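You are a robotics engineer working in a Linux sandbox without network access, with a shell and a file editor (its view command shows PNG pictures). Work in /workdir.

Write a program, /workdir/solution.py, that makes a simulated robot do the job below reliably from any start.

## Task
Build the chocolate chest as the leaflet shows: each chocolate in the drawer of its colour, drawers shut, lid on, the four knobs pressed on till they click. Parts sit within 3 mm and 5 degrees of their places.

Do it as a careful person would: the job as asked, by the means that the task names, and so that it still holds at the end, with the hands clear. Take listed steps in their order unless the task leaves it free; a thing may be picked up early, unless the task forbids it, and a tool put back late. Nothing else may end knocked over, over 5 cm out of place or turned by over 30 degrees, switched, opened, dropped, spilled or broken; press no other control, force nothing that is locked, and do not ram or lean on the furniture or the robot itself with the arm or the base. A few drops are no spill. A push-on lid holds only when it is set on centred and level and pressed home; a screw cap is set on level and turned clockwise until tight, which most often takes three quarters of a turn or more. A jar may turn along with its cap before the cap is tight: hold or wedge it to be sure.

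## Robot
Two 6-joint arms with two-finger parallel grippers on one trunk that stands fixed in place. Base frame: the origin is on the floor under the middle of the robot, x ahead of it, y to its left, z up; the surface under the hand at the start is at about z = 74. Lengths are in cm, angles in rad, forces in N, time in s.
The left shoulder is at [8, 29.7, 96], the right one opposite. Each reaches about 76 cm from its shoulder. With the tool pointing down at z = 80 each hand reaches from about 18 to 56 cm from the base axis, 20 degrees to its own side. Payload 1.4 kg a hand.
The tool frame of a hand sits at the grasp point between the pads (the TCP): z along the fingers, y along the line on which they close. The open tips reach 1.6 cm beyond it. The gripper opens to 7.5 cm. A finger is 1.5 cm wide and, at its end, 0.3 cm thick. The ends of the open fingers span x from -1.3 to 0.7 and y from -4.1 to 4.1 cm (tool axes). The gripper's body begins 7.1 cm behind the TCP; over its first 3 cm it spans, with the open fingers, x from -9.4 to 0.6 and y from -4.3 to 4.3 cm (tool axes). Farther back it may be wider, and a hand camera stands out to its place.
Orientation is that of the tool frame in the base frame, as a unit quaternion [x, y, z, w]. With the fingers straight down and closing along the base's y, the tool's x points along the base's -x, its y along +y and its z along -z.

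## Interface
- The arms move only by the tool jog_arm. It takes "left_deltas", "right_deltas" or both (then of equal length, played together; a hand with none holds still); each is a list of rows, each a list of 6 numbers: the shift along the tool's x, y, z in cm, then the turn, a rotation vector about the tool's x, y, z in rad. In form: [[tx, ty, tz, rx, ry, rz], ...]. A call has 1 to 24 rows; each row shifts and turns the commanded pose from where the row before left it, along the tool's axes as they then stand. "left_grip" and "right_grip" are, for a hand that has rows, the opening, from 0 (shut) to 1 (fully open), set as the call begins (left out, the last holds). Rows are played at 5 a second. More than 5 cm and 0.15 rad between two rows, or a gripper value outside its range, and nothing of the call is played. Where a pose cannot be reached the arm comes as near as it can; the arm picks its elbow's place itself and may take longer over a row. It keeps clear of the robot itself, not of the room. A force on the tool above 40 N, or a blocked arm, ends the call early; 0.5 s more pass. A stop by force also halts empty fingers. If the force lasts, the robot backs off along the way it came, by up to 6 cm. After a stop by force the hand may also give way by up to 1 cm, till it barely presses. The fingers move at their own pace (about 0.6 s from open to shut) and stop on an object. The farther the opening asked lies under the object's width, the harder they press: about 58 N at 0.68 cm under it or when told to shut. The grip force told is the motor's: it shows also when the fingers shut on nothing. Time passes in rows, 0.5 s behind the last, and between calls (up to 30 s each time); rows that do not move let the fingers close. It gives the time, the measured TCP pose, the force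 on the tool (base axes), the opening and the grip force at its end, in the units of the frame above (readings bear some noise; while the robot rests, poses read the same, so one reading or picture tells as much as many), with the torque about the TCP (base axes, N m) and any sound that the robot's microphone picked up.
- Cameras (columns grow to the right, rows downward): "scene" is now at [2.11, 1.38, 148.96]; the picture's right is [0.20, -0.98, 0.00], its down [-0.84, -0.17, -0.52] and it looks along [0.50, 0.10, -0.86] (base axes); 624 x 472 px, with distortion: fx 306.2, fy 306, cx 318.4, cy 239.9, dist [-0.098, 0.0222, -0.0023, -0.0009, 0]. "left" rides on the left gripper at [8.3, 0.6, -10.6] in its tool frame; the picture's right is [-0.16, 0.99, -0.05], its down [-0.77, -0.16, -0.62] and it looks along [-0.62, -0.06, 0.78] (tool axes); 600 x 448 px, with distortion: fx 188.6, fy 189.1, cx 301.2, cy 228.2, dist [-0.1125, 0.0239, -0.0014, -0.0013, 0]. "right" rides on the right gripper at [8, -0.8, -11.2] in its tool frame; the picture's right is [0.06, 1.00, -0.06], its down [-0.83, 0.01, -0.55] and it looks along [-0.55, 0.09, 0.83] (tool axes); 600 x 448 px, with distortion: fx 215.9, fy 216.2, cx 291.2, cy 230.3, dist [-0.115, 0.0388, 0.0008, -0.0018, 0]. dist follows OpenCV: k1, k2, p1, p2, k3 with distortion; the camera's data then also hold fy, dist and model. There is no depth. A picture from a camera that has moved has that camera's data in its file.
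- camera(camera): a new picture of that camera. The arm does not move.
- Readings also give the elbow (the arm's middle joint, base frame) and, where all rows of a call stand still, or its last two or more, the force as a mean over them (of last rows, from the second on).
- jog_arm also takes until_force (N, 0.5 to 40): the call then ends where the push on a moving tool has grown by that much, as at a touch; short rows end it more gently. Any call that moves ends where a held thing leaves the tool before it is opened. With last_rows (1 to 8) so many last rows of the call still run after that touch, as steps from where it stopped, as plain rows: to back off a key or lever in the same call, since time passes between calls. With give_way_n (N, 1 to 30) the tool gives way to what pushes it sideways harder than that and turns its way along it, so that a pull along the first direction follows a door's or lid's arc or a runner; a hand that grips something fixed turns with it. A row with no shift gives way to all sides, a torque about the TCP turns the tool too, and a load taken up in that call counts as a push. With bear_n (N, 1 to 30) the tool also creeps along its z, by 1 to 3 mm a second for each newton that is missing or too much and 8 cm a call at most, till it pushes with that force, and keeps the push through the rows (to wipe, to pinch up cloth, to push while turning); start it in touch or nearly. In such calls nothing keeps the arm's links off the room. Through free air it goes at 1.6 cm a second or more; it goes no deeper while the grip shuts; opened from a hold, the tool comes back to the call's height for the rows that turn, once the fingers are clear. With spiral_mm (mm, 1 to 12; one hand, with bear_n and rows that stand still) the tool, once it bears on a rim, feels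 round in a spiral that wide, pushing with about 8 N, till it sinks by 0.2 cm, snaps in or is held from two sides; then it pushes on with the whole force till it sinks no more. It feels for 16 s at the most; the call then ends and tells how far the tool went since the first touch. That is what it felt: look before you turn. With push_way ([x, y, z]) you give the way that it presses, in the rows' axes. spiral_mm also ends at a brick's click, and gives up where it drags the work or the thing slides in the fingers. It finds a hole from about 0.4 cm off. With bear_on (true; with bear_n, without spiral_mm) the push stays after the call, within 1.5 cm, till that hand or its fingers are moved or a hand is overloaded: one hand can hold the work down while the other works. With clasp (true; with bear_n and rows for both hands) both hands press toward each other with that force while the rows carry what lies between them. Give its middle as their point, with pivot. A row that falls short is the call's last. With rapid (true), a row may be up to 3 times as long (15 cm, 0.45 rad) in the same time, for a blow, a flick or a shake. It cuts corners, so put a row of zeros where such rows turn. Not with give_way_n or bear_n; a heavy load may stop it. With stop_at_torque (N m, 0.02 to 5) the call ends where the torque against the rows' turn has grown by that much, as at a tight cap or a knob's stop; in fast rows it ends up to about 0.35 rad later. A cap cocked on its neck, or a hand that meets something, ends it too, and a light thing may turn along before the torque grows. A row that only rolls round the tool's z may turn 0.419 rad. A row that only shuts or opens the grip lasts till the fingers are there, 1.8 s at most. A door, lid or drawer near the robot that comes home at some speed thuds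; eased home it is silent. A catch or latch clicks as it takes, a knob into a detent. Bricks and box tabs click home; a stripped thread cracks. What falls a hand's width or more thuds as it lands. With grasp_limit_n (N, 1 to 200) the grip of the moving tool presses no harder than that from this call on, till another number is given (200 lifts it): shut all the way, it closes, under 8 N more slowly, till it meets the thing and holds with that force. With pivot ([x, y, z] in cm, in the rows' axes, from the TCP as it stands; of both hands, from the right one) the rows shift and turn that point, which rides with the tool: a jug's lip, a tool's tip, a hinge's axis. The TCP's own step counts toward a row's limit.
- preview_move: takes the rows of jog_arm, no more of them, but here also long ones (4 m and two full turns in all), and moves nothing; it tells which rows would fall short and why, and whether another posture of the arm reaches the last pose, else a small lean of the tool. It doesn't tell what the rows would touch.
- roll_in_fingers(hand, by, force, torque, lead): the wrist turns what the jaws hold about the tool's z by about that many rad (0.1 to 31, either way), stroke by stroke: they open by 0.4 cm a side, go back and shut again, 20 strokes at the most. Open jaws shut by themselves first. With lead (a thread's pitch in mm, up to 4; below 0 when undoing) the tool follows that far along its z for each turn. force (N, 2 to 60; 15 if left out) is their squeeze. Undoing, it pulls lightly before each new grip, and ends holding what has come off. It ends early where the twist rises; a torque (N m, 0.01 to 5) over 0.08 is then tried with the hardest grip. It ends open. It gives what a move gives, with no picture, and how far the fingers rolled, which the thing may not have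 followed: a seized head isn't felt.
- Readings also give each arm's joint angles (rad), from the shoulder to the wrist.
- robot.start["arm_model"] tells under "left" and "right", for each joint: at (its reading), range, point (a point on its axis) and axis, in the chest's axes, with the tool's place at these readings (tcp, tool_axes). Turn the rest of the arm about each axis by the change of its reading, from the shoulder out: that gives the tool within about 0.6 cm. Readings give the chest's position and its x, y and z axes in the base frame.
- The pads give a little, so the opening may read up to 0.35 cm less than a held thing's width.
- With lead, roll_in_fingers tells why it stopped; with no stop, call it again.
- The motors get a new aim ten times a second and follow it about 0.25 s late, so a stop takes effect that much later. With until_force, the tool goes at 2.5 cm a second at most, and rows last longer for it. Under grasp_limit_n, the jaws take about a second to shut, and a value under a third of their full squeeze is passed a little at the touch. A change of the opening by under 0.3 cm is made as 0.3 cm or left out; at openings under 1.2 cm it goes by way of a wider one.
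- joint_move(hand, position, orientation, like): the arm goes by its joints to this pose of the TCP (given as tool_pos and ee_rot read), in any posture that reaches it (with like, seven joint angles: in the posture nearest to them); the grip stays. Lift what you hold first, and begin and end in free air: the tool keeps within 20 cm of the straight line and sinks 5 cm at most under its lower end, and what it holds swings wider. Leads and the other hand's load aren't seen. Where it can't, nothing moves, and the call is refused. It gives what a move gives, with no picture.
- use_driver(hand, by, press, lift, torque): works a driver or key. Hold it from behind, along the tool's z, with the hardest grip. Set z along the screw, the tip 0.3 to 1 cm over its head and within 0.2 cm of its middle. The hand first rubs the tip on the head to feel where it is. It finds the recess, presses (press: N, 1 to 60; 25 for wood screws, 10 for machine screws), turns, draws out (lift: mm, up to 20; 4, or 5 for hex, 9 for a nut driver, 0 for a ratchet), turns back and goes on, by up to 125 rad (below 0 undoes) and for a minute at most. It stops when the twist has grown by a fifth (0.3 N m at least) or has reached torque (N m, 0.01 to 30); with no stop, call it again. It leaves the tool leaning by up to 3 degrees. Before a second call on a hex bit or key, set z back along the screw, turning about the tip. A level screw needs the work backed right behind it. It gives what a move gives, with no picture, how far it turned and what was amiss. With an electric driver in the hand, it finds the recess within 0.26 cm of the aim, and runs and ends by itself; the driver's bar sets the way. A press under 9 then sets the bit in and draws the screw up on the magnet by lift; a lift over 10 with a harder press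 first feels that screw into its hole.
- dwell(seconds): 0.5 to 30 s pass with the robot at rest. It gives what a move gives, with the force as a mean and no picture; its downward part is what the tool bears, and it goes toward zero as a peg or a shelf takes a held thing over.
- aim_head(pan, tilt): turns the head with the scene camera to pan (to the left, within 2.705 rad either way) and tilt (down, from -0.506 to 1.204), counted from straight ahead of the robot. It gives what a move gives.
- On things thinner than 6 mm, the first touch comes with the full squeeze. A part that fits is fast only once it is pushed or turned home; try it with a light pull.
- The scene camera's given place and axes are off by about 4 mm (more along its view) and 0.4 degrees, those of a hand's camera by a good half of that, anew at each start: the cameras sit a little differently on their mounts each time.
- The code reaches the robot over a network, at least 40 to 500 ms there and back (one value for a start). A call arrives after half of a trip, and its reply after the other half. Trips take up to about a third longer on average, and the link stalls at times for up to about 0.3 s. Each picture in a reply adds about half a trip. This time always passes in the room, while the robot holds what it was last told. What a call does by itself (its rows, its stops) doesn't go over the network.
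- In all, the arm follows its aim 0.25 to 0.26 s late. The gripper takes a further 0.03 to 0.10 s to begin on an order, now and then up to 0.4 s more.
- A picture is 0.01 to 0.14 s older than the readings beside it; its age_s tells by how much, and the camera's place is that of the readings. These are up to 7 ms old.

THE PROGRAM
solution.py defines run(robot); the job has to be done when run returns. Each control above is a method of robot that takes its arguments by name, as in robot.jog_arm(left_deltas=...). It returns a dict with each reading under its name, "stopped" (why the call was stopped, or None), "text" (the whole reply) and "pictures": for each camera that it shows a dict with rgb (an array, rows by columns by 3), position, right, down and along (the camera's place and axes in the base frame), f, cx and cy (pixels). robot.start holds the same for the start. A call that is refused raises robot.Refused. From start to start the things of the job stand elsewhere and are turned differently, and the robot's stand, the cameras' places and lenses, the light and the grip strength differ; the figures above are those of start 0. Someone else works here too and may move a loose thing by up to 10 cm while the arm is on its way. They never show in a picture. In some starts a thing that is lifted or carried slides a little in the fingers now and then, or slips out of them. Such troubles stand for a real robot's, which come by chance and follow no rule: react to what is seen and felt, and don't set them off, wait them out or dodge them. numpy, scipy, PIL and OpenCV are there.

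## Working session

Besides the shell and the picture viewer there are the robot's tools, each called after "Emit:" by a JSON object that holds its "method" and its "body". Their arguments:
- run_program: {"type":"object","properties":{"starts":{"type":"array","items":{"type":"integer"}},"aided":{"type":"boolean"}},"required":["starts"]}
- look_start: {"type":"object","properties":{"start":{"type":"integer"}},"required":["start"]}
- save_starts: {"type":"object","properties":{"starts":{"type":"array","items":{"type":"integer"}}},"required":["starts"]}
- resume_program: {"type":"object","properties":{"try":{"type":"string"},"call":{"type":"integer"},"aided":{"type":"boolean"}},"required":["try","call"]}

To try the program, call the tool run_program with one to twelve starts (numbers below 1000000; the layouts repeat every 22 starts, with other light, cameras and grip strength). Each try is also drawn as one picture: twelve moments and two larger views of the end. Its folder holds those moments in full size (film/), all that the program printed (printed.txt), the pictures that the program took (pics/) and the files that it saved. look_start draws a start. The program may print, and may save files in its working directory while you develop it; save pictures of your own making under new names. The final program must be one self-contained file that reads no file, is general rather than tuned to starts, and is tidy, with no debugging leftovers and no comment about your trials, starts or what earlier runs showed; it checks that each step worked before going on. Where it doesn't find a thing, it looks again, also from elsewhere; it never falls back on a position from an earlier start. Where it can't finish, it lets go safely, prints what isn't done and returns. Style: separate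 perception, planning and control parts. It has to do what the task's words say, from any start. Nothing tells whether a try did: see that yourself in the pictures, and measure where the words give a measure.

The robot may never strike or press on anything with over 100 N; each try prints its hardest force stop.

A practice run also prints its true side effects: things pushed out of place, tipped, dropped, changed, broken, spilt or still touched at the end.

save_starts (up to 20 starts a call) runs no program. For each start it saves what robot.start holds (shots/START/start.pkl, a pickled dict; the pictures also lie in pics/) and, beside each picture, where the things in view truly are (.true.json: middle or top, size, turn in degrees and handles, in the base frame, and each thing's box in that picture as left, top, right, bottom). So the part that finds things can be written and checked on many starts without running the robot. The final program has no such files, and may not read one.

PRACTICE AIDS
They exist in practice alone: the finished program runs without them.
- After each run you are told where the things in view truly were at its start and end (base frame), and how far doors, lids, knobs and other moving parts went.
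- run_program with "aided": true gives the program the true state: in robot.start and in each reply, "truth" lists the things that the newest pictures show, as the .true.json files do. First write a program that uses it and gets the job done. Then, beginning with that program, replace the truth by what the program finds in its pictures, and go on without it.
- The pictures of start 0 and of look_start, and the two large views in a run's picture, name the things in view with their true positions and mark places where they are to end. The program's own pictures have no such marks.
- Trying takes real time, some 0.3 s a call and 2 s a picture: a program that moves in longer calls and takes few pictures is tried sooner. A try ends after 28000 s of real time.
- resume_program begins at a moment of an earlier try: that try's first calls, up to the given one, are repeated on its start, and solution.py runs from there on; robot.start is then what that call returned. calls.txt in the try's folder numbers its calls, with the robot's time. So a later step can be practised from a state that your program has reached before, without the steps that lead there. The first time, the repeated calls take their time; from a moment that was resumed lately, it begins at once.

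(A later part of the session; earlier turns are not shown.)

```bash
cd /workdir && cat src/a_geometry.py src/b_solids.py src/c_models.py
```

```text
"""Build the chocolate chest with two soft arms.

The file has five parts: geometry, models, perception, planning and control, followed by
the job itself. Lengths are in cm, angles in rad, poses are 4 x 4 matrices.
"""
import itertools
import math
from collections import Counter, namedtuple
from contextlib import suppress
from functools import cached_property, lru_cache
from types import SimpleNamespace

import cv2
import numpy as np
from scipy.spatial import ConvexHull
from scipy.spatial.transform import Rotation

cv2.setNumThreads(1)

# =============================================================================
# Geometry and arm kinematics
# =============================================================================

X, Y, Z = np.eye(3)
QUARTER = math.pi / 2
rad = math.radians
norm = np.linalg.norm


def rot_x(a):
    c, s = math.cos(a), math.sin(a)
    return np.array([[1, 0, 0], [0, c, -s], [0, s, c]])


def rot_y(a):
    c, s = math.cos(a), math.sin(a)
    return np.array([[c, 0, s], [0, 1, 0], [-s, 0, c]])


def rot_z(a):
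    c, s = math.cos(a), math.sin(a)
    return np.array([[c, -s, 0], [s, c, 0], [0, 0, 1]])


def skew(v):
    return np.array([[0, -v[2], v[1]], [v[2], 0, -v[0]], [-v[1], v[0], 0]])


def rot_exp(v):
    angle = norm(v)
    if angle < 1e-9:
        return np.eye(3) + skew(v)
    k = skew(np.asarray(v) / angle)
    return np.eye(3) + math.sin(angle) * k + (1 - math.cos(angle)) * k @ k


def rot_log(R):
    v = np.array([R[2, 1] - R[1, 2], R[0, 2] - R[2, 0], R[1, 0] - R[0, 1]]) / 2
    sin, cos = norm(v), (np.trace(R) - 1) / 2
    if sin < 1e-6:
        return v if cos > 0 else cv2.Rodrigues(np.ascontiguousarray(R))[0].ravel()
    return v * math.atan2(sin, cos) / sin


def pose(p=(0, 0, 0), R=None):
    T = np.eye(4)
    T[:3, 3] = p
    if R is not None:
        T[:3, :3] = R
    return T


def inv(T):
    return pose(-T[:3, 3] @ T[:3, :3], T[:3, :3].T)


def apply(T, points):
    return np.asarray(points) @ T[:3, :3].T + T[:3, 3]


def shifted(T, offset):
    return pose(T[:3, 3] + offset, T[:3, :3])


def twist(d):
    """The pose that shifts by d[:3] and turns by the rotation vector d[3:]."""
    return pose(d[:3], rot_exp(d[3:]))


def untwist(T):
    return np.concatenate([T[:3, 3], rot_log(T[:3, :3])])


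def adjoint(T):
    """Carries a small twist from the frame T into the frame that T is given in."""
    A = np.zeros((6, 6))
    A[:3, :3] = A[3:, 3:] = T[:3, :3]
    A[:3, 3:] = skew(T[:3, 3]) @ T[:3, :3]
    return A


def separation(A, B):
    """Distance and angle between two poses."""
    d = untwist(inv(A) @ B)
    return norm(d[:3]), norm(d[3:])


def straight(A, B, step, turn=0.12):
    """Poses on the straight way from A (left out) to B."""
    d = untwist(inv(A) @ B)
    count = int(max(norm(d[:3]) / step, norm(d[3:]) / turn)) + 1
    return [A @ twist(d * (i + 1) / count) for i in range(count)]


def yaw_of(T):
    return math.atan2(T[1, 0], T[0, 0])


def tilt_of(T):
    return math.acos(min(1.0, max(-1.0, T[2, 2])))


def unit(v):
    return v / np.maximum(norm(v, axis=-1, keepdims=True), 1e-12)


HANDS = ("left", "right")
ARM_BASE = {"left": np.array([6.0, 30.0, 96.0]), "right": np.array([6.0, -30.0, 96.0])}
TOOL_DOWN = np.diag([-1.0, 1.0, -1.0])
WRIST_IN_TOOL = np.array([-4.4, 0.0, -16.63])
SHOULDER_OFFSET, UPPER_ARM, FOREARM, WRIST_DROP = 2.0, 26.4, np.array([24.5, 0.0, 6.0]), 7.4
JOINT_LOW = np.array([-2.5, -1.536, -1.536, -3.106, -1.536, -2.059])
JOINT_HIGH = np.array([2.5, 2.059, 1.483, -0.035, 1.536, 2.059])


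def other(hand):
    return HANDS[1 - HANDS.index(hand)]


def chain(hand, q):
    """The tool pose, and a point and the axis of each joint."""
    R0 = rot_z(q[0])
    shoulder = ARM_BASE[hand] + R0[:, 0] * SHOULDER_OFFSET
    elbow = shoulder + R0 @ rot_y(q[1])[:, 2] * UPPER_ARM
    knuckle = elbow + R0 @ rot_y(q[1] + q[2]) @ FOREARM
    R3 = R0 @ rot_y(q[1] + q[2] + q[3])
    wrist = knuckle - R3[:, 2] * WRIST_DROP
    R = R3 @ rot_x(q[4]) @ rot_z(q[5]) @ TOOL_DOWN
    points = np.array([ARM_BASE[hand], shoulder, elbow, knuckle, wrist, wrist])
    axes = np.array([Z, R0[:, 1], R0[:, 1], R0[:, 1], R3[:, 0], -R[:, 2]])
    return pose(wrist - R @ WRIST_IN_TOOL, R), points, axes


def forward(hand, q):
    return chain(hand, q)[0]


def jacobian(hand, q):
    """Shift and turn of the TCP (base axes) for a turn of each joint."""
    T, points, axes = chain(hand, q)
    return np.vstack([np.cross(axes, T[:3, 3] - points).T, axes.T])


def read_joints(hand, reply):
    """The six joint angles, counted alike for both arms and refined by the finer tool reading."""
    sign, angles = -1 if hand == "left" else 1, reply[hand + "_joint angles"]
    q = np.array([sign * angles[0], angles[1], angles[3] - QUARTER, angles[4] - QUARTER,
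                  sign * (QUARTER - angles[5]), -sign * angles[6]])
    T, told = forward(hand, q), Rotation.from_quat(reply[hand + "_ee_rot"]).as_matrix()
    weights = np.array([0.05] * 3 + [0.8] * 3)
    error = np.r_[reply[hand + "_tool_pos"] - T[:3, 3], rot_log(told @ T[:3, :3].T)] * weights
    J = jacobian(hand, q) * weights[:, None]
    return q + np.linalg.solve(J.T @ J + np.eye(6), J.T @ error)


def gravity_torques(hand, q):
    """The load of the arm's own weight on each joint, in N m."""
    T, p, axes = chain(hand, q)
    centres = np.vstack([(p[:4] + p[1:5]) / 2, p[4], apply(T, (-3.5, 0, -10))])
    weights = np.outer([0, 12.8, 9.8, 4.4, 3.9, 7.8], -Z)
    return np.array([np.cross(centres[j:] - p[j], weights[j:]).sum(axis=0) @ axes[j]
                     for j in range(6)]) / 100


def inverse(hand, T, margin=0.0):
    """Joint angles for a tool pose, or None if they are not `margin` inside their ranges."""
    w = T[:3, 3] + T[:3, :3] @ WRIST_IN_TOOL - ARM_BASE[hand]
    q0 = math.atan2(w[1], w[0])
    M = rot_z(-q0) @ T[:3, :3] @ TOOL_DOWN
    pitch = math.atan2(M[0, 2], M[2, 2])
    x = math.hypot(w[0], w[1]) - SHOULDER_OFFSET + WRIST_DROP * math.sin(pitch)
    z = w[2] + WRIST_DROP * math.cos(pitch)
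    fore = math.hypot(FOREARM[0], FOREARM[2])
    cos = (x * x + z * z - UPPER_ARM ** 2 - fore ** 2) / (2 * UPPER_ARM * fore)
    if abs(cos) > 1:
        return None
    bend = math.acos(cos)
    q1 = math.atan2(x, z) - math.atan2(fore * math.sin(bend), UPPER_ARM + fore * cos)
    q2 = bend - math.pi / 2 + math.atan2(FOREARM[2], FOREARM[0])
    q = np.array([q0, q1, q2, pitch - q1 - q2, math.asin(min(1.0, max(-1.0, -M[1, 2]))),
                  math.atan2(M[1, 0], M[1, 1])])
    return q if joint_room(q) > margin else None


def joint_room(q):
    return min((q - JOINT_LOW).min(), (JOINT_HIGH - q).min())


def tool_axes(heading, pitch=0.0, roll=0.0):
    """Fingers down, camera looking toward `heading`; `pitch` swings the fingers ahead."""
    return rot_z(heading) @ rot_x(roll) @ rot_y(-pitch) @ TOOL_DOWN


# =============================================================================
# Models: every thing is a set of coloured convex solids
# =============================================================================

COLOURS = ("table", "white", "pink", "gold", "red", "green", "blue", "purple", "wood", "black",
           "brown", "unknown")
COLOUR = {name: i for i, name in enumerate(COLOURS)}
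FLAVOURS = ("red", "green", "blue", "purple")
MAX_PLANES = 14


def solid(colour, corners, planes, edges=(), is_round=False, traced=True):
    padding = np.tile([0.0, 0.0, 0.0, -1e3], (MAX_PLANES - len(planes), 1))
    return SimpleNamespace(colour=COLOUR[colour], corners=corners, edges=edges, is_round=is_round,
                           planes=np.vstack([planes, padding]), traced=traced)


def box(colour, xs, ys, zs, traced=True):
    spans = np.sort(np.array([xs, ys, zs], float), axis=1)
    corners = np.array(list(itertools.product(*spans)))
    planes = np.vstack([np.c_[-np.eye(3), spans[:, 0]], np.c_[np.eye(3), -spans[:, 1]]])
    edges = [(i, i | bit) for bit in (4, 2, 1) for i in range(8) if not i & bit]
    return solid(colour, corners, planes, edges, traced=traced)


def turned(colour, profile, frame=np.eye(4), traced=True):
    """A convex body of revolution about the frame's z; `profile` lists (radius, height)."""
    angles = np.arange(32) * math.pi / 16
    circle = np.c_[np.cos(angles), np.sin(angles), 0 * angles]
    corners = np.vstack([circle * r + Z * h for r, h in profile])
    normals = np.vstack([circle[::4], unit(circle[2::8] + Z), Z, -Z]) @ frame[:3, :3].T
    corners = apply(frame, corners)
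    planes = np.c_[normals, -(corners @ normals.T).max(axis=0)]
    return solid(colour, corners, planes, is_round=True, traced=traced)


def hull(colour, corners, traced=False):
    corners = np.array(corners, float)
    shell = ConvexHull(corners)
    faces = np.unique(shell.equations.round(5), axis=0)
    on_face = abs(corners @ faces[:, :3].T + faces[:, 3]) < 1e-3
    edges = [(i, j) for i, j in itertools.combinations(range(len(corners)), 2)
             if (on_face[i] & on_face[j]).sum() > 1]
    return solid(colour, corners, faces, edges, traced=traced)


class Shape:
    """Solids packed into arrays, with points strewn along their edges."""

    def __init__(self, solids, step=0.35):
        self.solids = solids
        self.planes = np.array([s.planes for s in solids])
        self.colours = np.array([s.colour for s in solids])
        self.traced = np.array([s.traced for s in solids])
        self.is_round = np.array([s.is_round for s in solids])
        self.boxes = np.array([list(itertools.product(*zip(s.corners.min(0), s.corners.max(0))))
                               for s in solids])
        self.low, self.high = self.boxes.min(axis=(0, 1)), self.boxes.max(axis=(0, 1))
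        self.middle, self.radius = (self.low + self.high) / 2, norm(self.high - self.low) / 2
        rows = [np.zeros((0, 7))]
        for index, s in enumerate(solids):
            for i, j in s.edges:
                span = s.corners[j] - s.corners[i]
                count = int(norm(span) / step)
                rows.append(np.tile([*s.corners[i], *unit(span), index], (count, 1)))
                rows[-1][:, :3] += np.outer(np.arange(count) + 0.5, span) / max(count, 1)
        rows = np.vstack(rows)
        self.points, self.tangents, self.owner = rows[:, :3], rows[:, 3:6], rows[:, 6].astype(int)
        skin = np.vstack([s.corners[::1 + s.is_round] for s in solids] + [self.points])
        self.skin = skin[np.sort(np.unique((skin / 0.13).round(), axis=0, return_index=True)[1])]


def moved_planes(planes, T, scale=1.0):
    normals = planes[..., :3] @ T[:3, :3].T
    return np.concatenate([normals, (planes[..., 3] * scale - normals @ T[:3, 3])[..., None]], -1)


def joined(pieces):
    """One shape made of several, each given with its pose."""
    if len(pieces) == 1:
        return pieces[0][0]
    return Shape([SimpleNamespace(**{**vars(s), "corners": apply(T, s.corners),
                                     "planes": moved_planes(s.planes, T)})
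                  for shape, T in pieces for s in shape.solids])


def gap_between(a, b, limit):
    """The distance between two bodies, up to `limit`; below 0 where they overlap."""
    for (first, T, scale), (second, U, size) in ((a, b), (b, a)):
        points = apply(inv(U) @ T, first.skin * scale) / size
        reach = max(limit, 0) / size
        points = points[((points > second.low - reach) & (points < second.high + reach)).all(axis=1)]
        if len(points):
            depth = second.planes[..., :3] @ points.T + second.planes[..., 3:]
            limit = min(limit, depth.max(axis=1).min() * size)
    return limit


# The parts at scale 1. Each has its origin in the middle of its foot and its front toward -y.

def carcass_solids():
    side, wall, front, back, floor, rail, ledge, top = 6.15, 6.47, -3.38, 3.5, 0.79, 1.45, 4.24, 9.04
    solids = [box("white", (-7.49, 7.49), (-4.62, 4.62), (0, floor)),
              box("pink", (-wall, wall), (back, 3.82), (floor, top)),
              box("white", (-0.39, 0.39), (front, -3.14), (floor, rail))]
    for s in (-1, 1):
        solids += [box("pink", (s * side, s * wall), (front, back), (floor, top)),
                   box("white", (s * 5.9, s * side), (front, back), (floor, ledge), traced=False),
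                   box("pink", (s * 5.93, s * side), (front, -3.13), (ledge, 8.6), traced=False),
                   box("white", (s * 0.18, s * 0.39), (-3.14, back), (floor, rail)),
                   box("white", (s * 0.18, s * 0.39), (2.7, back), (rail, ledge))]
        solids += [box("white", (s * wall, s * (wall + 0.015)), (y, y + 1.25), (floor, top - 0.01))
                   for y in -2.79 + 2.367 * np.arange(3)]
    return solids + [box("white", (x, x + 1.25), (3.82, 3.835), (floor, top - 0.01))
                     for x in -5.56 + 2.467 * np.arange(5)]


def drawer_solids(colour):
    return [box(colour, (-2.666, 2.666), (-3.385, -3.065), (0, 3.29)),
            box(colour, (-2.666, 2.666), (3.185, 3.385), (0, 3.29)),
            box(colour, (-2.666, -2.46), (-3.065, 3.185), (0, 3.29)),
            box(colour, (2.46, 2.666), (-3.065, 3.185), (0, 3.29)),
            box(colour, (-2.46, 2.46), (-3.065, 3.185), (0, 0.3), traced=False),
            turned("gold", [(0.2, 0), (0.2, 0.25), (0.2, 0.5)], PEG),
            turned("brown", [(1.73, 0.3), (1.73, 1.01)], pose((0, 0.06, 0)), traced=False)]


def shelf_solids():
    return [box("white", (-6.08, 6.08), (-3.21, 3.21), (0, 0.26)),
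            box("white", (-0.36, 0.36), (-3.21, 3.21), (0.26, 3.8)),
            box("white", (-6.08, -5.87), (-3.21, 3.21), (0.26, 3.8)),
            box("white", (5.87, 6.08), (-3.21, 3.21), (0.26, 3.8))]


def lid_solids():
    return [box("pink", (-6.86, 6.86), (-4.0, 4.0), (0, 1.1)),
            box("gold", (-6.87, 6.87), (-0.7, 0.7), (0, 1.11)),
            box("gold", (-0.7, 0.7), (-4.01, 4.01), (0, 1.11)),
            turned("gold", [(2.2, 1.1), (2.2, 2.2), (1.5, 3.1)], traced=False)]


def stand_solids():
    return [box("wood", (-2.0, 2.0), (-4.5, 4.5), (MAT, STAND_FLOOR)),
            box("wood", (-0.5, -0.2), (-3.8, 3.8), (STAND_FLOOR, 1.8), traced=False),
            box("wood", (0.2, 0.5), (-3.8, 3.8), (STAND_FLOOR, 1.8), traced=False)]


@lru_cache(maxsize=None)
def shape_of(kind, flavour=None):
    if kind == "drawer":
        return Shape(drawer_solids(flavour))
    if kind == "chocolate":
        return Shape([turned(flavour, [(1.33, 0), (1.36, 0.75), (1.36, 1.5), (1.19, 1.89),
                                       (0.76, 2.17), (0.1, 2.27)])])
    if kind == "knob":
        return Shape([turned("gold", [(0.73, 0), (0.733, 0.43), (0.73, 0.86)]),
                      turned("gold", [(0.85, 0.86), (0.853, 1.27), (0.85, 1.68), (0.47, 1.79),
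                                      (0.05, 1.84)])])
    if kind == "divider":
        return Shape([box("gold", (-0.14, 0.14), (-3.22, 3.22), (0, 3.44))])
    return Shape({"carcass": carcass_solids, "shelf": shelf_solids, "lid": lid_solids,
                  "stand": stand_solids}[kind]())


MAIN_COLOUR = {"carcass": "pink", "lid": "pink", "shelf": "white"}
BACK_WALL = 3.83
STAND_FLOOR = 0.65
MAT = 0.09
PEG = pose((0, -3.385, 1.69), rot_x(math.pi / 2))
CUP = pose((0, 0.06, 0.3))
SEATS = {"divider": pose((0, 0.18, 0.79)), "shelf": pose((0, 0.18, 4.24)),
         "lid": pose((0, 0.22, 8.2))}
BAYS = [pose((x, 0.08, z)) for z in (0.79, 4.5) for x in (-3.13, 3.13)]

# The ways in which a part can lie on the table other than upright.
UPRIGHT = np.eye(3)
TIPPED = {"carcass": [rot_x(rad(-95.5)), rot_x(rad(98.5)), rot_y(rad(97)), rot_y(rad(-97))],
          "drawer": [rot_x(-QUARTER), rot_y(QUARTER), rot_y(-QUARTER), rot_y(math.pi)],
          "shelf": [rot_x(QUARTER), rot_y(QUARTER), rot_x(math.pi)],
          "divider": [rot_y(QUARTER)],
          "chocolate": [rot_x(QUARTER), rot_x(math.pi)],
          "knob": [rot_x(rad(82)), rot_x(math.pi)],
          "lid": [], "stand": []}

# The robot. A finger is given by cuts across it: z, its span in x, and its thickness at both edges.

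PAD_MIDDLE = -0.05
FINGER_TIP = 1.6
FINGER_CUTS = ((FINGER_TIP, -0.62, 0.5, 0.2, 0.26), (-1.2, -2.6, 0.55, 0.45, 0.82),
               (-4.8, -5.6, 0.6, 1.6, 2.33), (-7.1, -9.2, 0.6, 2.4, 2.5))


def finger_solids(gap, side):
    rings = [[(x, PAD_MIDDLE + side * (gap / 2 + y), z)
              for x, thick in ((x0, t0), (x1, t1)) for y in (0, thick)]
             for z, x0, x1, t0, t1 in FINGER_CUTS]
    return [hull("black", lower + upper, traced=i == 0)
            for i, (lower, upper) in enumerate(zip(rings, rings[1:]))]


@lru_cache(maxsize=None)
def gripper_shape(gap):
    return Shape(finger_solids(gap, -1) + finger_solids(gap, 1) + [
        box("black", (-9.4, 0.8), (-4.6, 4.6), (-10.1, -6.6), traced=False),
        box("black", (-9.3, -6.5), (-4.6, 4.6), (-6.6, -5.3), traced=False),
        box("black", (-8.2, -0.6), (-3.8, 3.8), (-20, -10.1), traced=False)])


@lru_cache(maxsize=None)
def link_shape(length, radius):
    profile = [(radius, z) for z in np.linspace(-3.5, length + 3.5, 4)]
    return Shape([turned("unknown", profile, traced=False)])


CAMERA_SHAPE = Shape([box("black", (-1.7, 1.7), (-1.7, 1.7), (-3.3, -0.1), traced=False)], 1.0)


def link_poses(hand, q):
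    """The arm's links, and the motor that stands out at the wrist, as cylinders with poses."""
    _, (_, shoulder, elbow, knuckle, wrist, _), axes = chain(hand, q)
    for start, span, radius in ((shoulder, elbow - shoulder, 5.0), (elbow, knuckle - elbow, 5.5),
                                (knuckle, wrist - knuckle, 5.5), (wrist, 7 * axes[4], 4.0)):
        R = rot_z(math.atan2(span[1], span[0])) @ rot_y(math.acos(unit(span)[2]))
        yield link_shape(round(norm(span)), radius), pose(start, R)
```

```bash
cd /workdir && cat src/d_picture.py src/e_belief.py
```

```text
# =============================================================================
# Perception 1: pictures, colours and edges
# =============================================================================

BORDER = 30
NEAR = 1.0
TABLE_HEIGHT = 74.0
TABLE_TINT = np.array([-0.2, -0.15])
WORK_AREA = np.mgrid[28:60:1.5, -20:42:1.5].reshape(2, -1).T


def camera_pose(shot):
    u, _, v = np.linalg.svd(np.c_[shot["right"], shot["down"], shot["along"]])
    return pose(shot["position"], u @ v)


class Lens:
    """A camera's pictures as an ideal pinhole would take them."""

    def __init__(self, shot):
        height, width = shot["rgb"].shape[:2]
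        self.f = shot["f"]
        self.centre = np.array([shot["cx"], shot["cy"]]) + BORDER
        self.size = (width + 2 * BORDER, height + 2 * BORDER)
        real = np.array([[self.f, 0, shot["cx"]], [0, shot.get("fy", self.f), shot["cy"]], [0, 0, 1]])
        ideal = np.array([[self.f, 0, self.centre[0]], [0, self.f, self.centre[1]], [0, 0, 1]])
        self.maps = cv2.initUndistortRectifyMap(real, np.array(shot.get("dist", [0.0] * 5)), None,
                                                ideal, self.size, cv2.CV_32FC1)
        self.valid = ((self.maps[0] > 3) & (self.maps[0] < width - 4)
                      & (self.maps[1] > 3) & (self.maps[1] < height - 4))
        self.gain = np.ones(3, np.float32)
        self.balance(shot)

    def balance(self, shot):
        """Take out the colour cast, by the green of the table."""
        spots = np.c_[WORK_AREA, np.full(len(WORK_AREA), TABLE_HEIGHT)]
        points = apply(inv(camera_pose(shot)), spots)
        flat = cv2.blur(cv2.remap(np.asarray(shot["rgb"], "f4"), *self.maps, cv2.INTER_LINEAR), (5, 5))
        pixels = lookup(flat, self.project(points[self.sees(points)])) + 1
        pixels = pixels[(pixels[:, 1] > 50) & (pixels[:, 1] < 245)]
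        if len(pixels) < 30:
            return
        tint = np.log(pixels[:, ::2] / pixels[:, 1:2])
        alike = norm(tint[:, None] - tint, axis=2) < 0.06
        common = alike.sum(axis=1) > 0.4 * alike.sum(axis=1).max()
        green = tint[common][tint[common].sum(axis=1).argmin()]
        for _ in range(4):
            green = np.median(tint[norm(tint - green, axis=1) < 0.1], axis=0)
        red, blue = np.exp(TABLE_TINT - green)
        self.gain = np.array([red, 1, blue], np.float32)

    def develop(self, rgb):
        flat = cv2.remap(np.asarray(rgb, np.float32), *self.maps, cv2.INTER_LINEAR,
                         borderMode=cv2.BORDER_REPLICATE)
        glare = ramp(flat.min(axis=2, keepdims=True), 225, 250)
        return (flat + np.maximum(flat - 235, 0) * 1.5) * (self.gain + (1 - self.gain) * glare)

    def project(self, points):
        return points[..., :2] / np.maximum(points[..., 2:], 1e-3) * self.f + self.centre

    def rays(self, pixels):
        flat = (np.asarray(pixels, float) - self.centre) / self.f
        return np.concatenate([flat, np.ones_like(flat[..., :1])], axis=-1)

    def sees(self, points):
        return (points[..., 2] > NEAR) & lookup(self.valid, self.project(points))


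def lookup(image, pixels):
    column = np.clip(pixels[..., 0] + 0.5, 0, image.shape[1] - 1).astype(int)
    row = np.clip(pixels[..., 1] + 0.5, 0, image.shape[0] - 1).astype(int)
    return image[row, column]


def sample(image, pixels):
    return cv2.remap(image, pixels.astype(np.float32), None, cv2.INTER_LINEAR,
                     borderMode=cv2.BORDER_REPLICATE)


def ramp(x, zero, one):
    return np.clip((x - zero) / (one - zero), 0, 1)


# Hue and its half-width in degrees, then where the saturation fades in and out.
PALETTE = {
    "table": (133, 24, 0.08, 0.135, 0.24, 0.31),
    "white": (0, 400, -1.0, 0.0, 0.13, 0.22),
    "pink": (335, 26, 0.11, 0.19, 0.45, 0.53),
    "gold": (45, 18, 0.30, 0.44, 2.0, 3.0),
    "red": (356, 14, 0.42, 0.52, 2.0, 3.0),
    "green": (133, 22, 0.23, 0.31, 2.0, 3.0),
    "blue": (206, 18, 0.22, 0.33, 2.0, 3.0),
    "purple": (268, 22, 0.14, 0.24, 2.0, 3.0),
    "wood": (37, 30, 0.08, 0.14, 0.38, 0.48),
    "black": (0, 400, -1.0, 0.0, 0.32, 0.5),
    "brown": (10, 400, -1.0, 0.0, 2.0, 3.0),
    "unknown": (0, 400, -1.0, 0.0, 2.0, 3.0),
}
PALETTE_ROWS = np.array([PALETTE[name] for name in COLOURS], np.float32)


def to_hsv(rgb):
    return cv2.cvtColor(np.asarray(rgb, np.float32), cv2.COLOR_RGB2HSV)


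def likeness(hsv, colour):
    """How well pixels fit a colour (an index, or an array of them), from 0 to 1."""
    hue, width, s0, s1, s2, s3 = np.moveaxis(PALETTE_ROWS[colour], -1, 0)
    h, s, v = np.moveaxis(hsv, -1, 0)
    off = 180 - abs(abs(h - hue) - 180)
    s = s * (1 + (colour == COLOUR["white"]) * 0.55 * ramp(abs(h - 133), 80, 20))
    fit = ramp(off, width + 12, width) * ramp(s, s0, s1) * ramp(s, s3, s2)
    dark = (colour == COLOUR["black"]) | (colour == COLOUR["brown"])
    floor = np.where(colour == COLOUR["white"], np.float32(35), np.float32(8))
    return (fit * np.where(dark, ramp(v, 110, 75), ramp(v, floor, floor * 1.6))).astype("f4")


class Stage:
    """Bodies in a camera's frame. `placed` lists (shape, pose, scale); `mat` is the table top."""

    def __init__(self, lens, placed, mat):
        self.lens, self.placed = lens, placed
        self.up, self.level = mat[:3, 2], mat[:3, 2] @ mat[:3, 3]
        self.planes = np.vstack([moved_planes(s.planes, T, k) for s, T, k in placed]).astype("f4")
        self.colours = np.concatenate([s.colours for s, _, _ in placed] + [[COLOUR["table"]]])
        counts = [len(s.solids) for s, _, _ in placed]
        self.first = np.cumsum([0] + counts)
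        self.body = np.append(np.repeat(np.arange(len(placed)), counts), -1)
        corners = np.vstack([apply(T, s.boxes * k) for s, T, k in placed])
        pixels = lens.project(corners)
        self.low, self.high = pixels.min(axis=1) - 1, pixels.max(axis=1) + 1
        self.low[corners[..., 2].max(axis=1) < NEAR] = 1e9

    def cast(self, pixels, skip=None):
        """Depth, solid (-1 for none) and surface normal of what each pixel shows."""
        u, v = pixels[:, :1], pixels[:, 1:]
        ray, piece = np.nonzero((u > self.low[:, 0]) & (u < self.high[:, 0])
                                & (v > self.low[:, 1]) & (v < self.high[:, 1]))
        planes = self.planes[piece]
        slope = np.einsum("npk,nk->np", planes[..., :3], self.lens.rays(pixels).astype("f4")[ray])
        slope[abs(slope) < 1e-7] = 1e-7
        reach = -planes[..., 3] / slope
        entries = np.where(slope < 0, reach, -1e9)
        face = entries.argmax(axis=1)
        entry = entries[np.arange(len(face)), face]
        hit = (entry < np.where(slope > 0, reach, 1e9).min(axis=1)) & (entry > 0)
        if skip is not None:
            hit &= piece != skip[ray]
        order = np.nonzero(hit)[0][np.argsort(-entry[hit])]
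        depth, shown = np.full(len(pixels), 1e3), np.full(len(pixels), -1)
        normal = np.tile(self.up, (len(pixels), 1))
        depth[ray[order]], shown[ray[order]] = entry[order], piece[order]
        normal[ray[order]] = planes[order, face[order], :3]
        return depth, shown, normal

    def above_mat(self, points):
        return points + np.outer(np.maximum(self.level - points @ self.up, 0), self.up)

    def edge_points(self, index, spacing):
        """Points on a body's edges and round outlines, with their normals in the picture."""
        shape, T, scale = self.placed[index]
        keep = shape.traced[shape.owner]
        points = self.above_mat(apply(T, shape.points[keep] * scale))
        run = (self.lens.project(points + 0.35 * shape.tangents[keep] @ T[:3, :3].T)
               - self.lens.project(points))
        owner = shape.owner[keep]
        for k in np.nonzero(shape.is_round & shape.traced)[0]:
            corners = self.above_mat(apply(T, shape.solids[k].corners * scale))
            if corners[:, 2].min() < NEAR:
                continue
            rim = corners[cv2.convexHull(self.lens.project(corners).astype("f4"),
                                         returnPoints=False)[:, 0]]
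            ahead = np.roll(rim, -1, axis=0)
            for share in (0.25, 0.75):
                points = np.vstack([points, rim + share * (ahead - rim)])
                run = np.vstack([run, (self.lens.project(ahead) - self.lens.project(rim)) / 2])
                owner = np.append(owner, np.full(len(rim), k))
        seen = self.lens.sees(points)
        travelled = np.cumsum(np.minimum(norm(run, axis=1), spacing) * seen) / spacing
        keep = np.diff(np.floor(travelled + 0.5), prepend=0) > 0
        run = unit(run[keep])
        return points[keep], np.c_[run[:, 1], -run[:, 0]], owner[keep]

    def outline(self, index, spacing=3.0):
        """The visible edge points of a body, with what is to be seen on either side."""
        shape = self.placed[index][0]
        points, normals, owner = self.edge_points(index, spacing)
        pixels, own = self.lens.project(points), owner + self.first[index]
        is_round = shape.is_round[owner]
        steps = np.array([-3.5, -1.7, -0.25, 0.25, 1.7, 3.5])
        probes = pixels + steps[:, None, None] * normals
        depth, shown, facing = (a.reshape(6, len(points), *a.shape[1:]) for a in self.cast(
            probes.reshape(-1, 2), np.tile(np.where(is_round, own, -1), 6)))
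        visible = self.cast(pixels, np.where(is_round, own, -1))[0] > points[:, 2] - 0.04
        shown[:3, is_round] = own[is_round]
        colours = self.colours[shown]
        same = colours[2] == colours[3]
        brighter = (facing[3] - facing[2]) @ self.up * (colours[2] != COLOUR["black"])
        foreign = (colours == COLOUR["black"]) & (self.body[shown] != index)
        hidden = (foreign | (colours == COLOUR["unknown"])).any(axis=0)
        keep = (visible & ~hidden & (shown[2:4] == own).any(axis=0)
                & (~same | (abs(brighter) > 0.5) & ~is_round))
        keep &= same | (colours[1] != colours[4]) | (abs(brighter) > 0.5)
        return SimpleNamespace(points=points[keep], pixels=pixels[keep], normals=normals[keep],
                               before=colours[1][keep], after=colours[4][keep], owner=owner[keep],
                               polarity=(np.sign(brighter) * same)[keep])


def match_edges(image, outline, reach):
    """For each outline point: how far along its normal the edge lies, and how sure that is."""
    count = len(outline.pixels)
    steps = np.arange(-2 * reach - 4, 2 * reach + 5) / 2
    line = outline.pixels[:, None] + steps[:, None] * outline.normals[:, None]
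    along = (outline.normals[:, ::-1] * [1.2, -1.2])[:, None]
    profile = (sample(image, line - along) + sample(image, line) + sample(image, line + along)) / 3
    change = profile[:, 4:-2] - profile[:, 2:-4]
    strength = norm(change, axis=2)
    left, middle, right = strength[:, :-2], strength[:, 1:-1], strength[:, 2:]
    hsv = to_hsv(profile)
    before = likeness(hsv, outline.before[:, None])
    after = likeness(hsv, outline.after[:, None])
    fades = np.where(outline.before[:, None] == COLOUR["table"], 0, before[:, :-8] - before[:, 8:])
    grows = np.where(outline.after[:, None] == COLOUR["table"], 0, after[:, 8:] - after[:, :-8])
    fit = np.where((outline.before == outline.after)[:, None],
                   np.maximum(before[:, :-8], after[:, 8:]), np.maximum(fades, grows))
    agrees = change[:, 1:-1].sum(axis=2) * outline.polarity[:, None] >= 0
    contrast = middle / (hsv[:, 4:-4, 2] + 30)
    quality = (ramp(fit, 0.05, 0.6) * ramp(contrast, 0.02, 0.10) * agrees
               * (middle >= left) * (middle > right))
    offsets = steps[4:-4]
    best = (quality * np.sqrt(middle) * np.exp(-(offsets / reach) ** 2)).argmax(axis=1)
    pick = np.arange(count), best
    bend = np.minimum(left[pick] - 2 * middle[pick] + right[pick], -1e-6)
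    return offsets[best] + np.clip((left[pick] - right[pick]) / bend, -1, 1) / 4, quality[pick]


def pixel_jacobian(lens, points, origin):
    """How pixels move with a twist in the camera's frame, and with growth about `origin`."""
    x, y, z = points.T
    zero = np.zeros_like(z)
    shift = lens.f * np.stack([np.c_[1 / z, zero, -x / z ** 2], np.c_[zero, 1 / z, -y / z ** 2]], 1)
    turn = np.cross(points[:, None], shift)
    return np.concatenate([shift, turn, shift @ (points - origin)[:, :, None]], axis=2)


# =============================================================================
# Perception 2: one Kalman filter over the parts' poses and the robot's own errors
# =============================================================================

ON_TABLE = np.array([1, 1, 0, 0, 0, 0.2])
ANY_WAY = np.array([1, 1, 1, 0.2, 0.2, 0.2])
ON_RUNNERS = np.array([0.3, 1, 0.1, 0.03, 0.02, 0.08])
ON_PADS = np.array([1, 0.05, 1, 0.01, 0.25, 0.01])
HEAD_DOUBT = np.array([0.35, 0.35, 0.5, 0.006, 0.006, 0.006])
JOINT_PLAY = 0.0034
JOINT_DRIFT = np.array([1.5, 1.2, 1.2, 2.0, 2.0, 2.5]) / 1000


class Part:
    """A thing on the table (parent None), in a hand (parent is its name) or on another part.

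    `tumbled`: it may lie on any face. `fast`: it has clicked on. `haunt`: a seat (parent, pose)
    in which to look for it first if it is lost.
    """

    def __init__(self, kind, flavour=None):
        self.kind, self.flavour = kind, flavour
        self.name = f"{flavour} {kind}" if flavour else kind
        self.shape = shape_of(kind, flavour)
        self.colour = COLOUR[flavour or MAIN_COLOUR.get(kind, "gold")]
        self.is_round = kind in ("chocolate", "knob")
        self.parent, self.local = None, np.eye(4)
        self.located, self.facing = False, 0.0
        self.tumbled, self.fast, self.haunt = False, False, None

    def root(self):
        return self.parent.root() if isinstance(self.parent, Part) else self


def nudged(T, d):
    """T shifted and turned about its own origin, along the axes that it is given in."""
    return pose(T[:3, 3] + d[:3], rot_exp(d[3:]) @ T[:3, :3])


class Belief:
    def __init__(self, start):
        self.mean, self.cov, self.slots = np.zeros(0), np.zeros((0, 0)), {}
        self.parts, self.walls, self.arms, self.mounts = [], [], {}, {}
        self.declare("scale", [0.05], [0.98])
        self.declare("table", [0.8], [TABLE_HEIGHT])
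        self.declare("scene", HEAD_DOUBT)
        for hand in HANDS:
            self.declare((hand, "offset"), [0.015] * 3 + [0.05] * 3)
            self.declare((hand, "play"), [0.001] * 6, [-JOINT_PLAY] + [-0.0007] * 5)
            self.declare((hand, "sag"), [0.0015] * 3 + [0.003] * 3)
            self.declare((hand, "drift"), JOINT_DRIFT)
            self.declare((hand, "base"), [1.2] * 3 + [0.006, 0.012, 0], [0, 0, 0, 0, -0.01, 0])
            self.declare((hand, "mount"), [0.18] * 3 + [0.004] * 3)
        self.read(start)
        for hand in HANDS:
            told = forward(hand, self.arms[hand].q)
            self.mounts[hand] = inv(told) @ camera_pose(start["pictures"][hand])
            T, J = self.frame(hand)
            self.update((adjoint(pose(-T[:3, 3])) @ J)[:3], np.eye(3) / 0.7 ** 2,
                        (told[:3, 3] - T[:3, 3]) / 0.7 ** 2)

    def declare(self, name, sigma, mean=None):
        size, extra = len(self.mean), len(sigma)
        self.slots[name] = slice(size, size + extra)
        self.mean = np.append(self.mean, np.zeros(extra) if mean is None else mean)
        self.cov = np.pad(self.cov, (0, extra))
        self.loosen(name, sigma)

    def __getitem__(self, name):
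        return self.mean[self.slots[name]]

    @property
    def scale(self):
        return self["scale"][0]

    @property
    def table(self):
        return self["table"][0]

    def scaled(self, T):
        return pose(T[:3, 3] * self.scale, T[:3, :3])

    def loosen(self, name, sigma, keep=1.0):
        slot = self.slots[name]
        self.cov[slot] *= keep
        self.cov[:, slot] *= keep
        self.cov[slot, slot] += np.diag(np.square(sigma))

    def update(self, J, information, pull):
        """Take in a measurement of J @ change, given as information matrix and vector."""
        cross = self.cov @ J.T
        gain = cross @ np.linalg.inv(np.eye(len(J)) + information @ J @ cross)
        self.mean += gain @ pull
        self.cov -= gain @ information @ cross.T
        self.cov = (self.cov + self.cov.T) / 2
        for part in self.parts:
            part.local = nudged(part.local, self[part])
            self[part][:] = 0

    # The robot

    def read(self, reply):
        for hand in HANDS:
            q = read_joints(hand, reply)
            last = self.arms.get(hand, SimpleNamespace(q=q, play=np.zeros(6)))
            self.arms[hand] = SimpleNamespace(
                q=q, gap=reply[hand + "_finger_gap"],
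                play=np.clip(last.play + (q - last.q) / JOINT_PLAY, -1, 1))
            travel = abs(q - last.q).max()
            keep = math.exp(-travel / 0.2 - 0.08 * (travel > 0.002))
            self[hand, "drift"][:] *= keep
            self.loosen((hand, "drift"), JOINT_DRIFT * math.sqrt(1 - keep ** 2), keep)

    @staticmethod
    def joint_terms(hand, q, play):
        load = gravity_torques(hand, q)
        sag = np.concatenate([load[:3] - [0, 7, 6], np.tanh(load[3:] / 0.1)])
        return {"offset": 1, "drift": 1, "play": play, "sag": sag}

    def joint_error(self, hand, q, play=0):
        return sum(self[hand, name] * k for name, k in self.joint_terms(hand, q, play).items())

    def base_error(self, hand):
        return nudged(pose(ARM_BASE[hand]), self[hand, "base"]) @ pose(-ARM_BASE[hand])

    def tool_at(self, hand, q):
        """Where the tool truly is when the motors stand at q, leaving out the small errors."""
        return self.base_error(hand) @ forward(hand, q + self[hand, "offset"])

    def motors_for(self, hand, T, margin=0.0):
        """The reverse of tool_at; None if the pose is out of reach."""
        q = inverse(hand, inv(self.base_error(hand)) @ T, -0.2)
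        if q is None:
            return None
        q = q - self[hand, "offset"]
        return q if joint_room(q) > margin else None

    def columns(self, name, block):
        J = np.zeros((len(block), len(self.mean)))
        J[:, self.slots[name]] = block
        return J

    def frame(self, thing):
        """The pose of the table, a hand or a part, and how it moves with the state."""
        if thing is None:
            return pose(Z * self.table), self.columns("table", np.eye(6)[:, 2:3])
        if isinstance(thing, Part):
            carrier, J = self.frame(thing.parent)
            T = carrier @ thing.local
            return T, J + self.columns(thing, adjoint(pose(T[:3, 3], carrier[:3, :3])))
        arm = self.arms[thing]
        terms = self.joint_terms(thing, arm.q, arm.play)
        T, points, axes = chain(thing, arm.q + sum(self[thing, n] * k for n, k in terms.items()))
        screws = np.vstack([np.cross(points, axes).T, axes.T])
        J = sum(self.columns((thing, name), screws * k) for name, k in terms.items())
        return (self.base_error(thing) @ T,
                J + self.columns((thing, "base"), adjoint(pose(ARM_BASE[thing]))))

    def pose(self, thing):
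        return self.frame(thing)[0]

    def camera(self, name, told=None):
        if name == "scene":
            T = told @ twist(self["scene"])
            return T, self.columns("scene", adjoint(T))
        tool, J = self.frame(name)
        T = tool @ self.mounts[name] @ twist(self[name, "mount"])
        return T, J + self.columns((name, "mount"), adjoint(T))

    def robot_bodies(self, hand, q=None, gap=None):
        """Gripper, camera and links as (shape, pose, scale), as they are or at motor angles q."""
        arm = self.arms[hand]
        tool = self.pose(hand) if q is None else self.tool_at(hand, q)
        links = link_poses(hand, (arm.q if q is None else q) + self[hand, "offset"])
        return [(gripper_shape(round(max(arm.gap if gap is None else gap, 0) * 50) / 50), tool, 1),
                (CAMERA_SHAPE, tool @ self.mounts[hand], 1)] + [
                    (shape, self.base_error(hand) @ T, 1) for shape, T in links]

    # The parts

    def add_part(self, kind, flavour=None):
        part = Part(kind, flavour)
        self.parts.append(part)
        self.declare(part, np.zeros(6))
        return part

    def located(self):
        return [part for part in self.parts if part.located and part.root().located]

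    def family(self, part, without=()):
        """The part and all that it carries."""
        return [part] + [kin for child in self.parts
                         if child.parent is part and child.located and child not in without
                         for kin in self.family(child, without)]

    def pieces(self, part, without=()):
        """The shapes of a part's family, and their poses on that part at scale 1."""
        poses = {kin: inv(self.pose(part)) @ self.pose(kin) for kin in self.family(part, without)}
        return [(kin.shape, pose(T[:3, 3] / self.scale, T[:3, :3])) for kin, T in poses.items()]

    def put(self, part, parent, local, sigma):
        part.parent, part.local, part.located = parent, local, True
        self.loosen(part, sigma, keep=0)

    def lose(self, part):
        """From now on the part's pose only tells where it was last."""
        self.attach(part, None)
        part.located, part.tumbled, part.fast = False, True, False

    def attach(self, part, parent):
        """Let the part ride on another parent from now on, without moving it."""
        (T, J), (carrier, carrier_J) = self.frame(part), self.frame(parent)
        change = np.eye(len(self.mean))
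        change[self.slots[part]] = adjoint(inv(pose(T[:3, 3], carrier[:3, :3]))) @ (J - carrier_J)
        self.cov = change @ self.cov @ change.T
        part.parent, part.local = parent, inv(carrier) @ T
```

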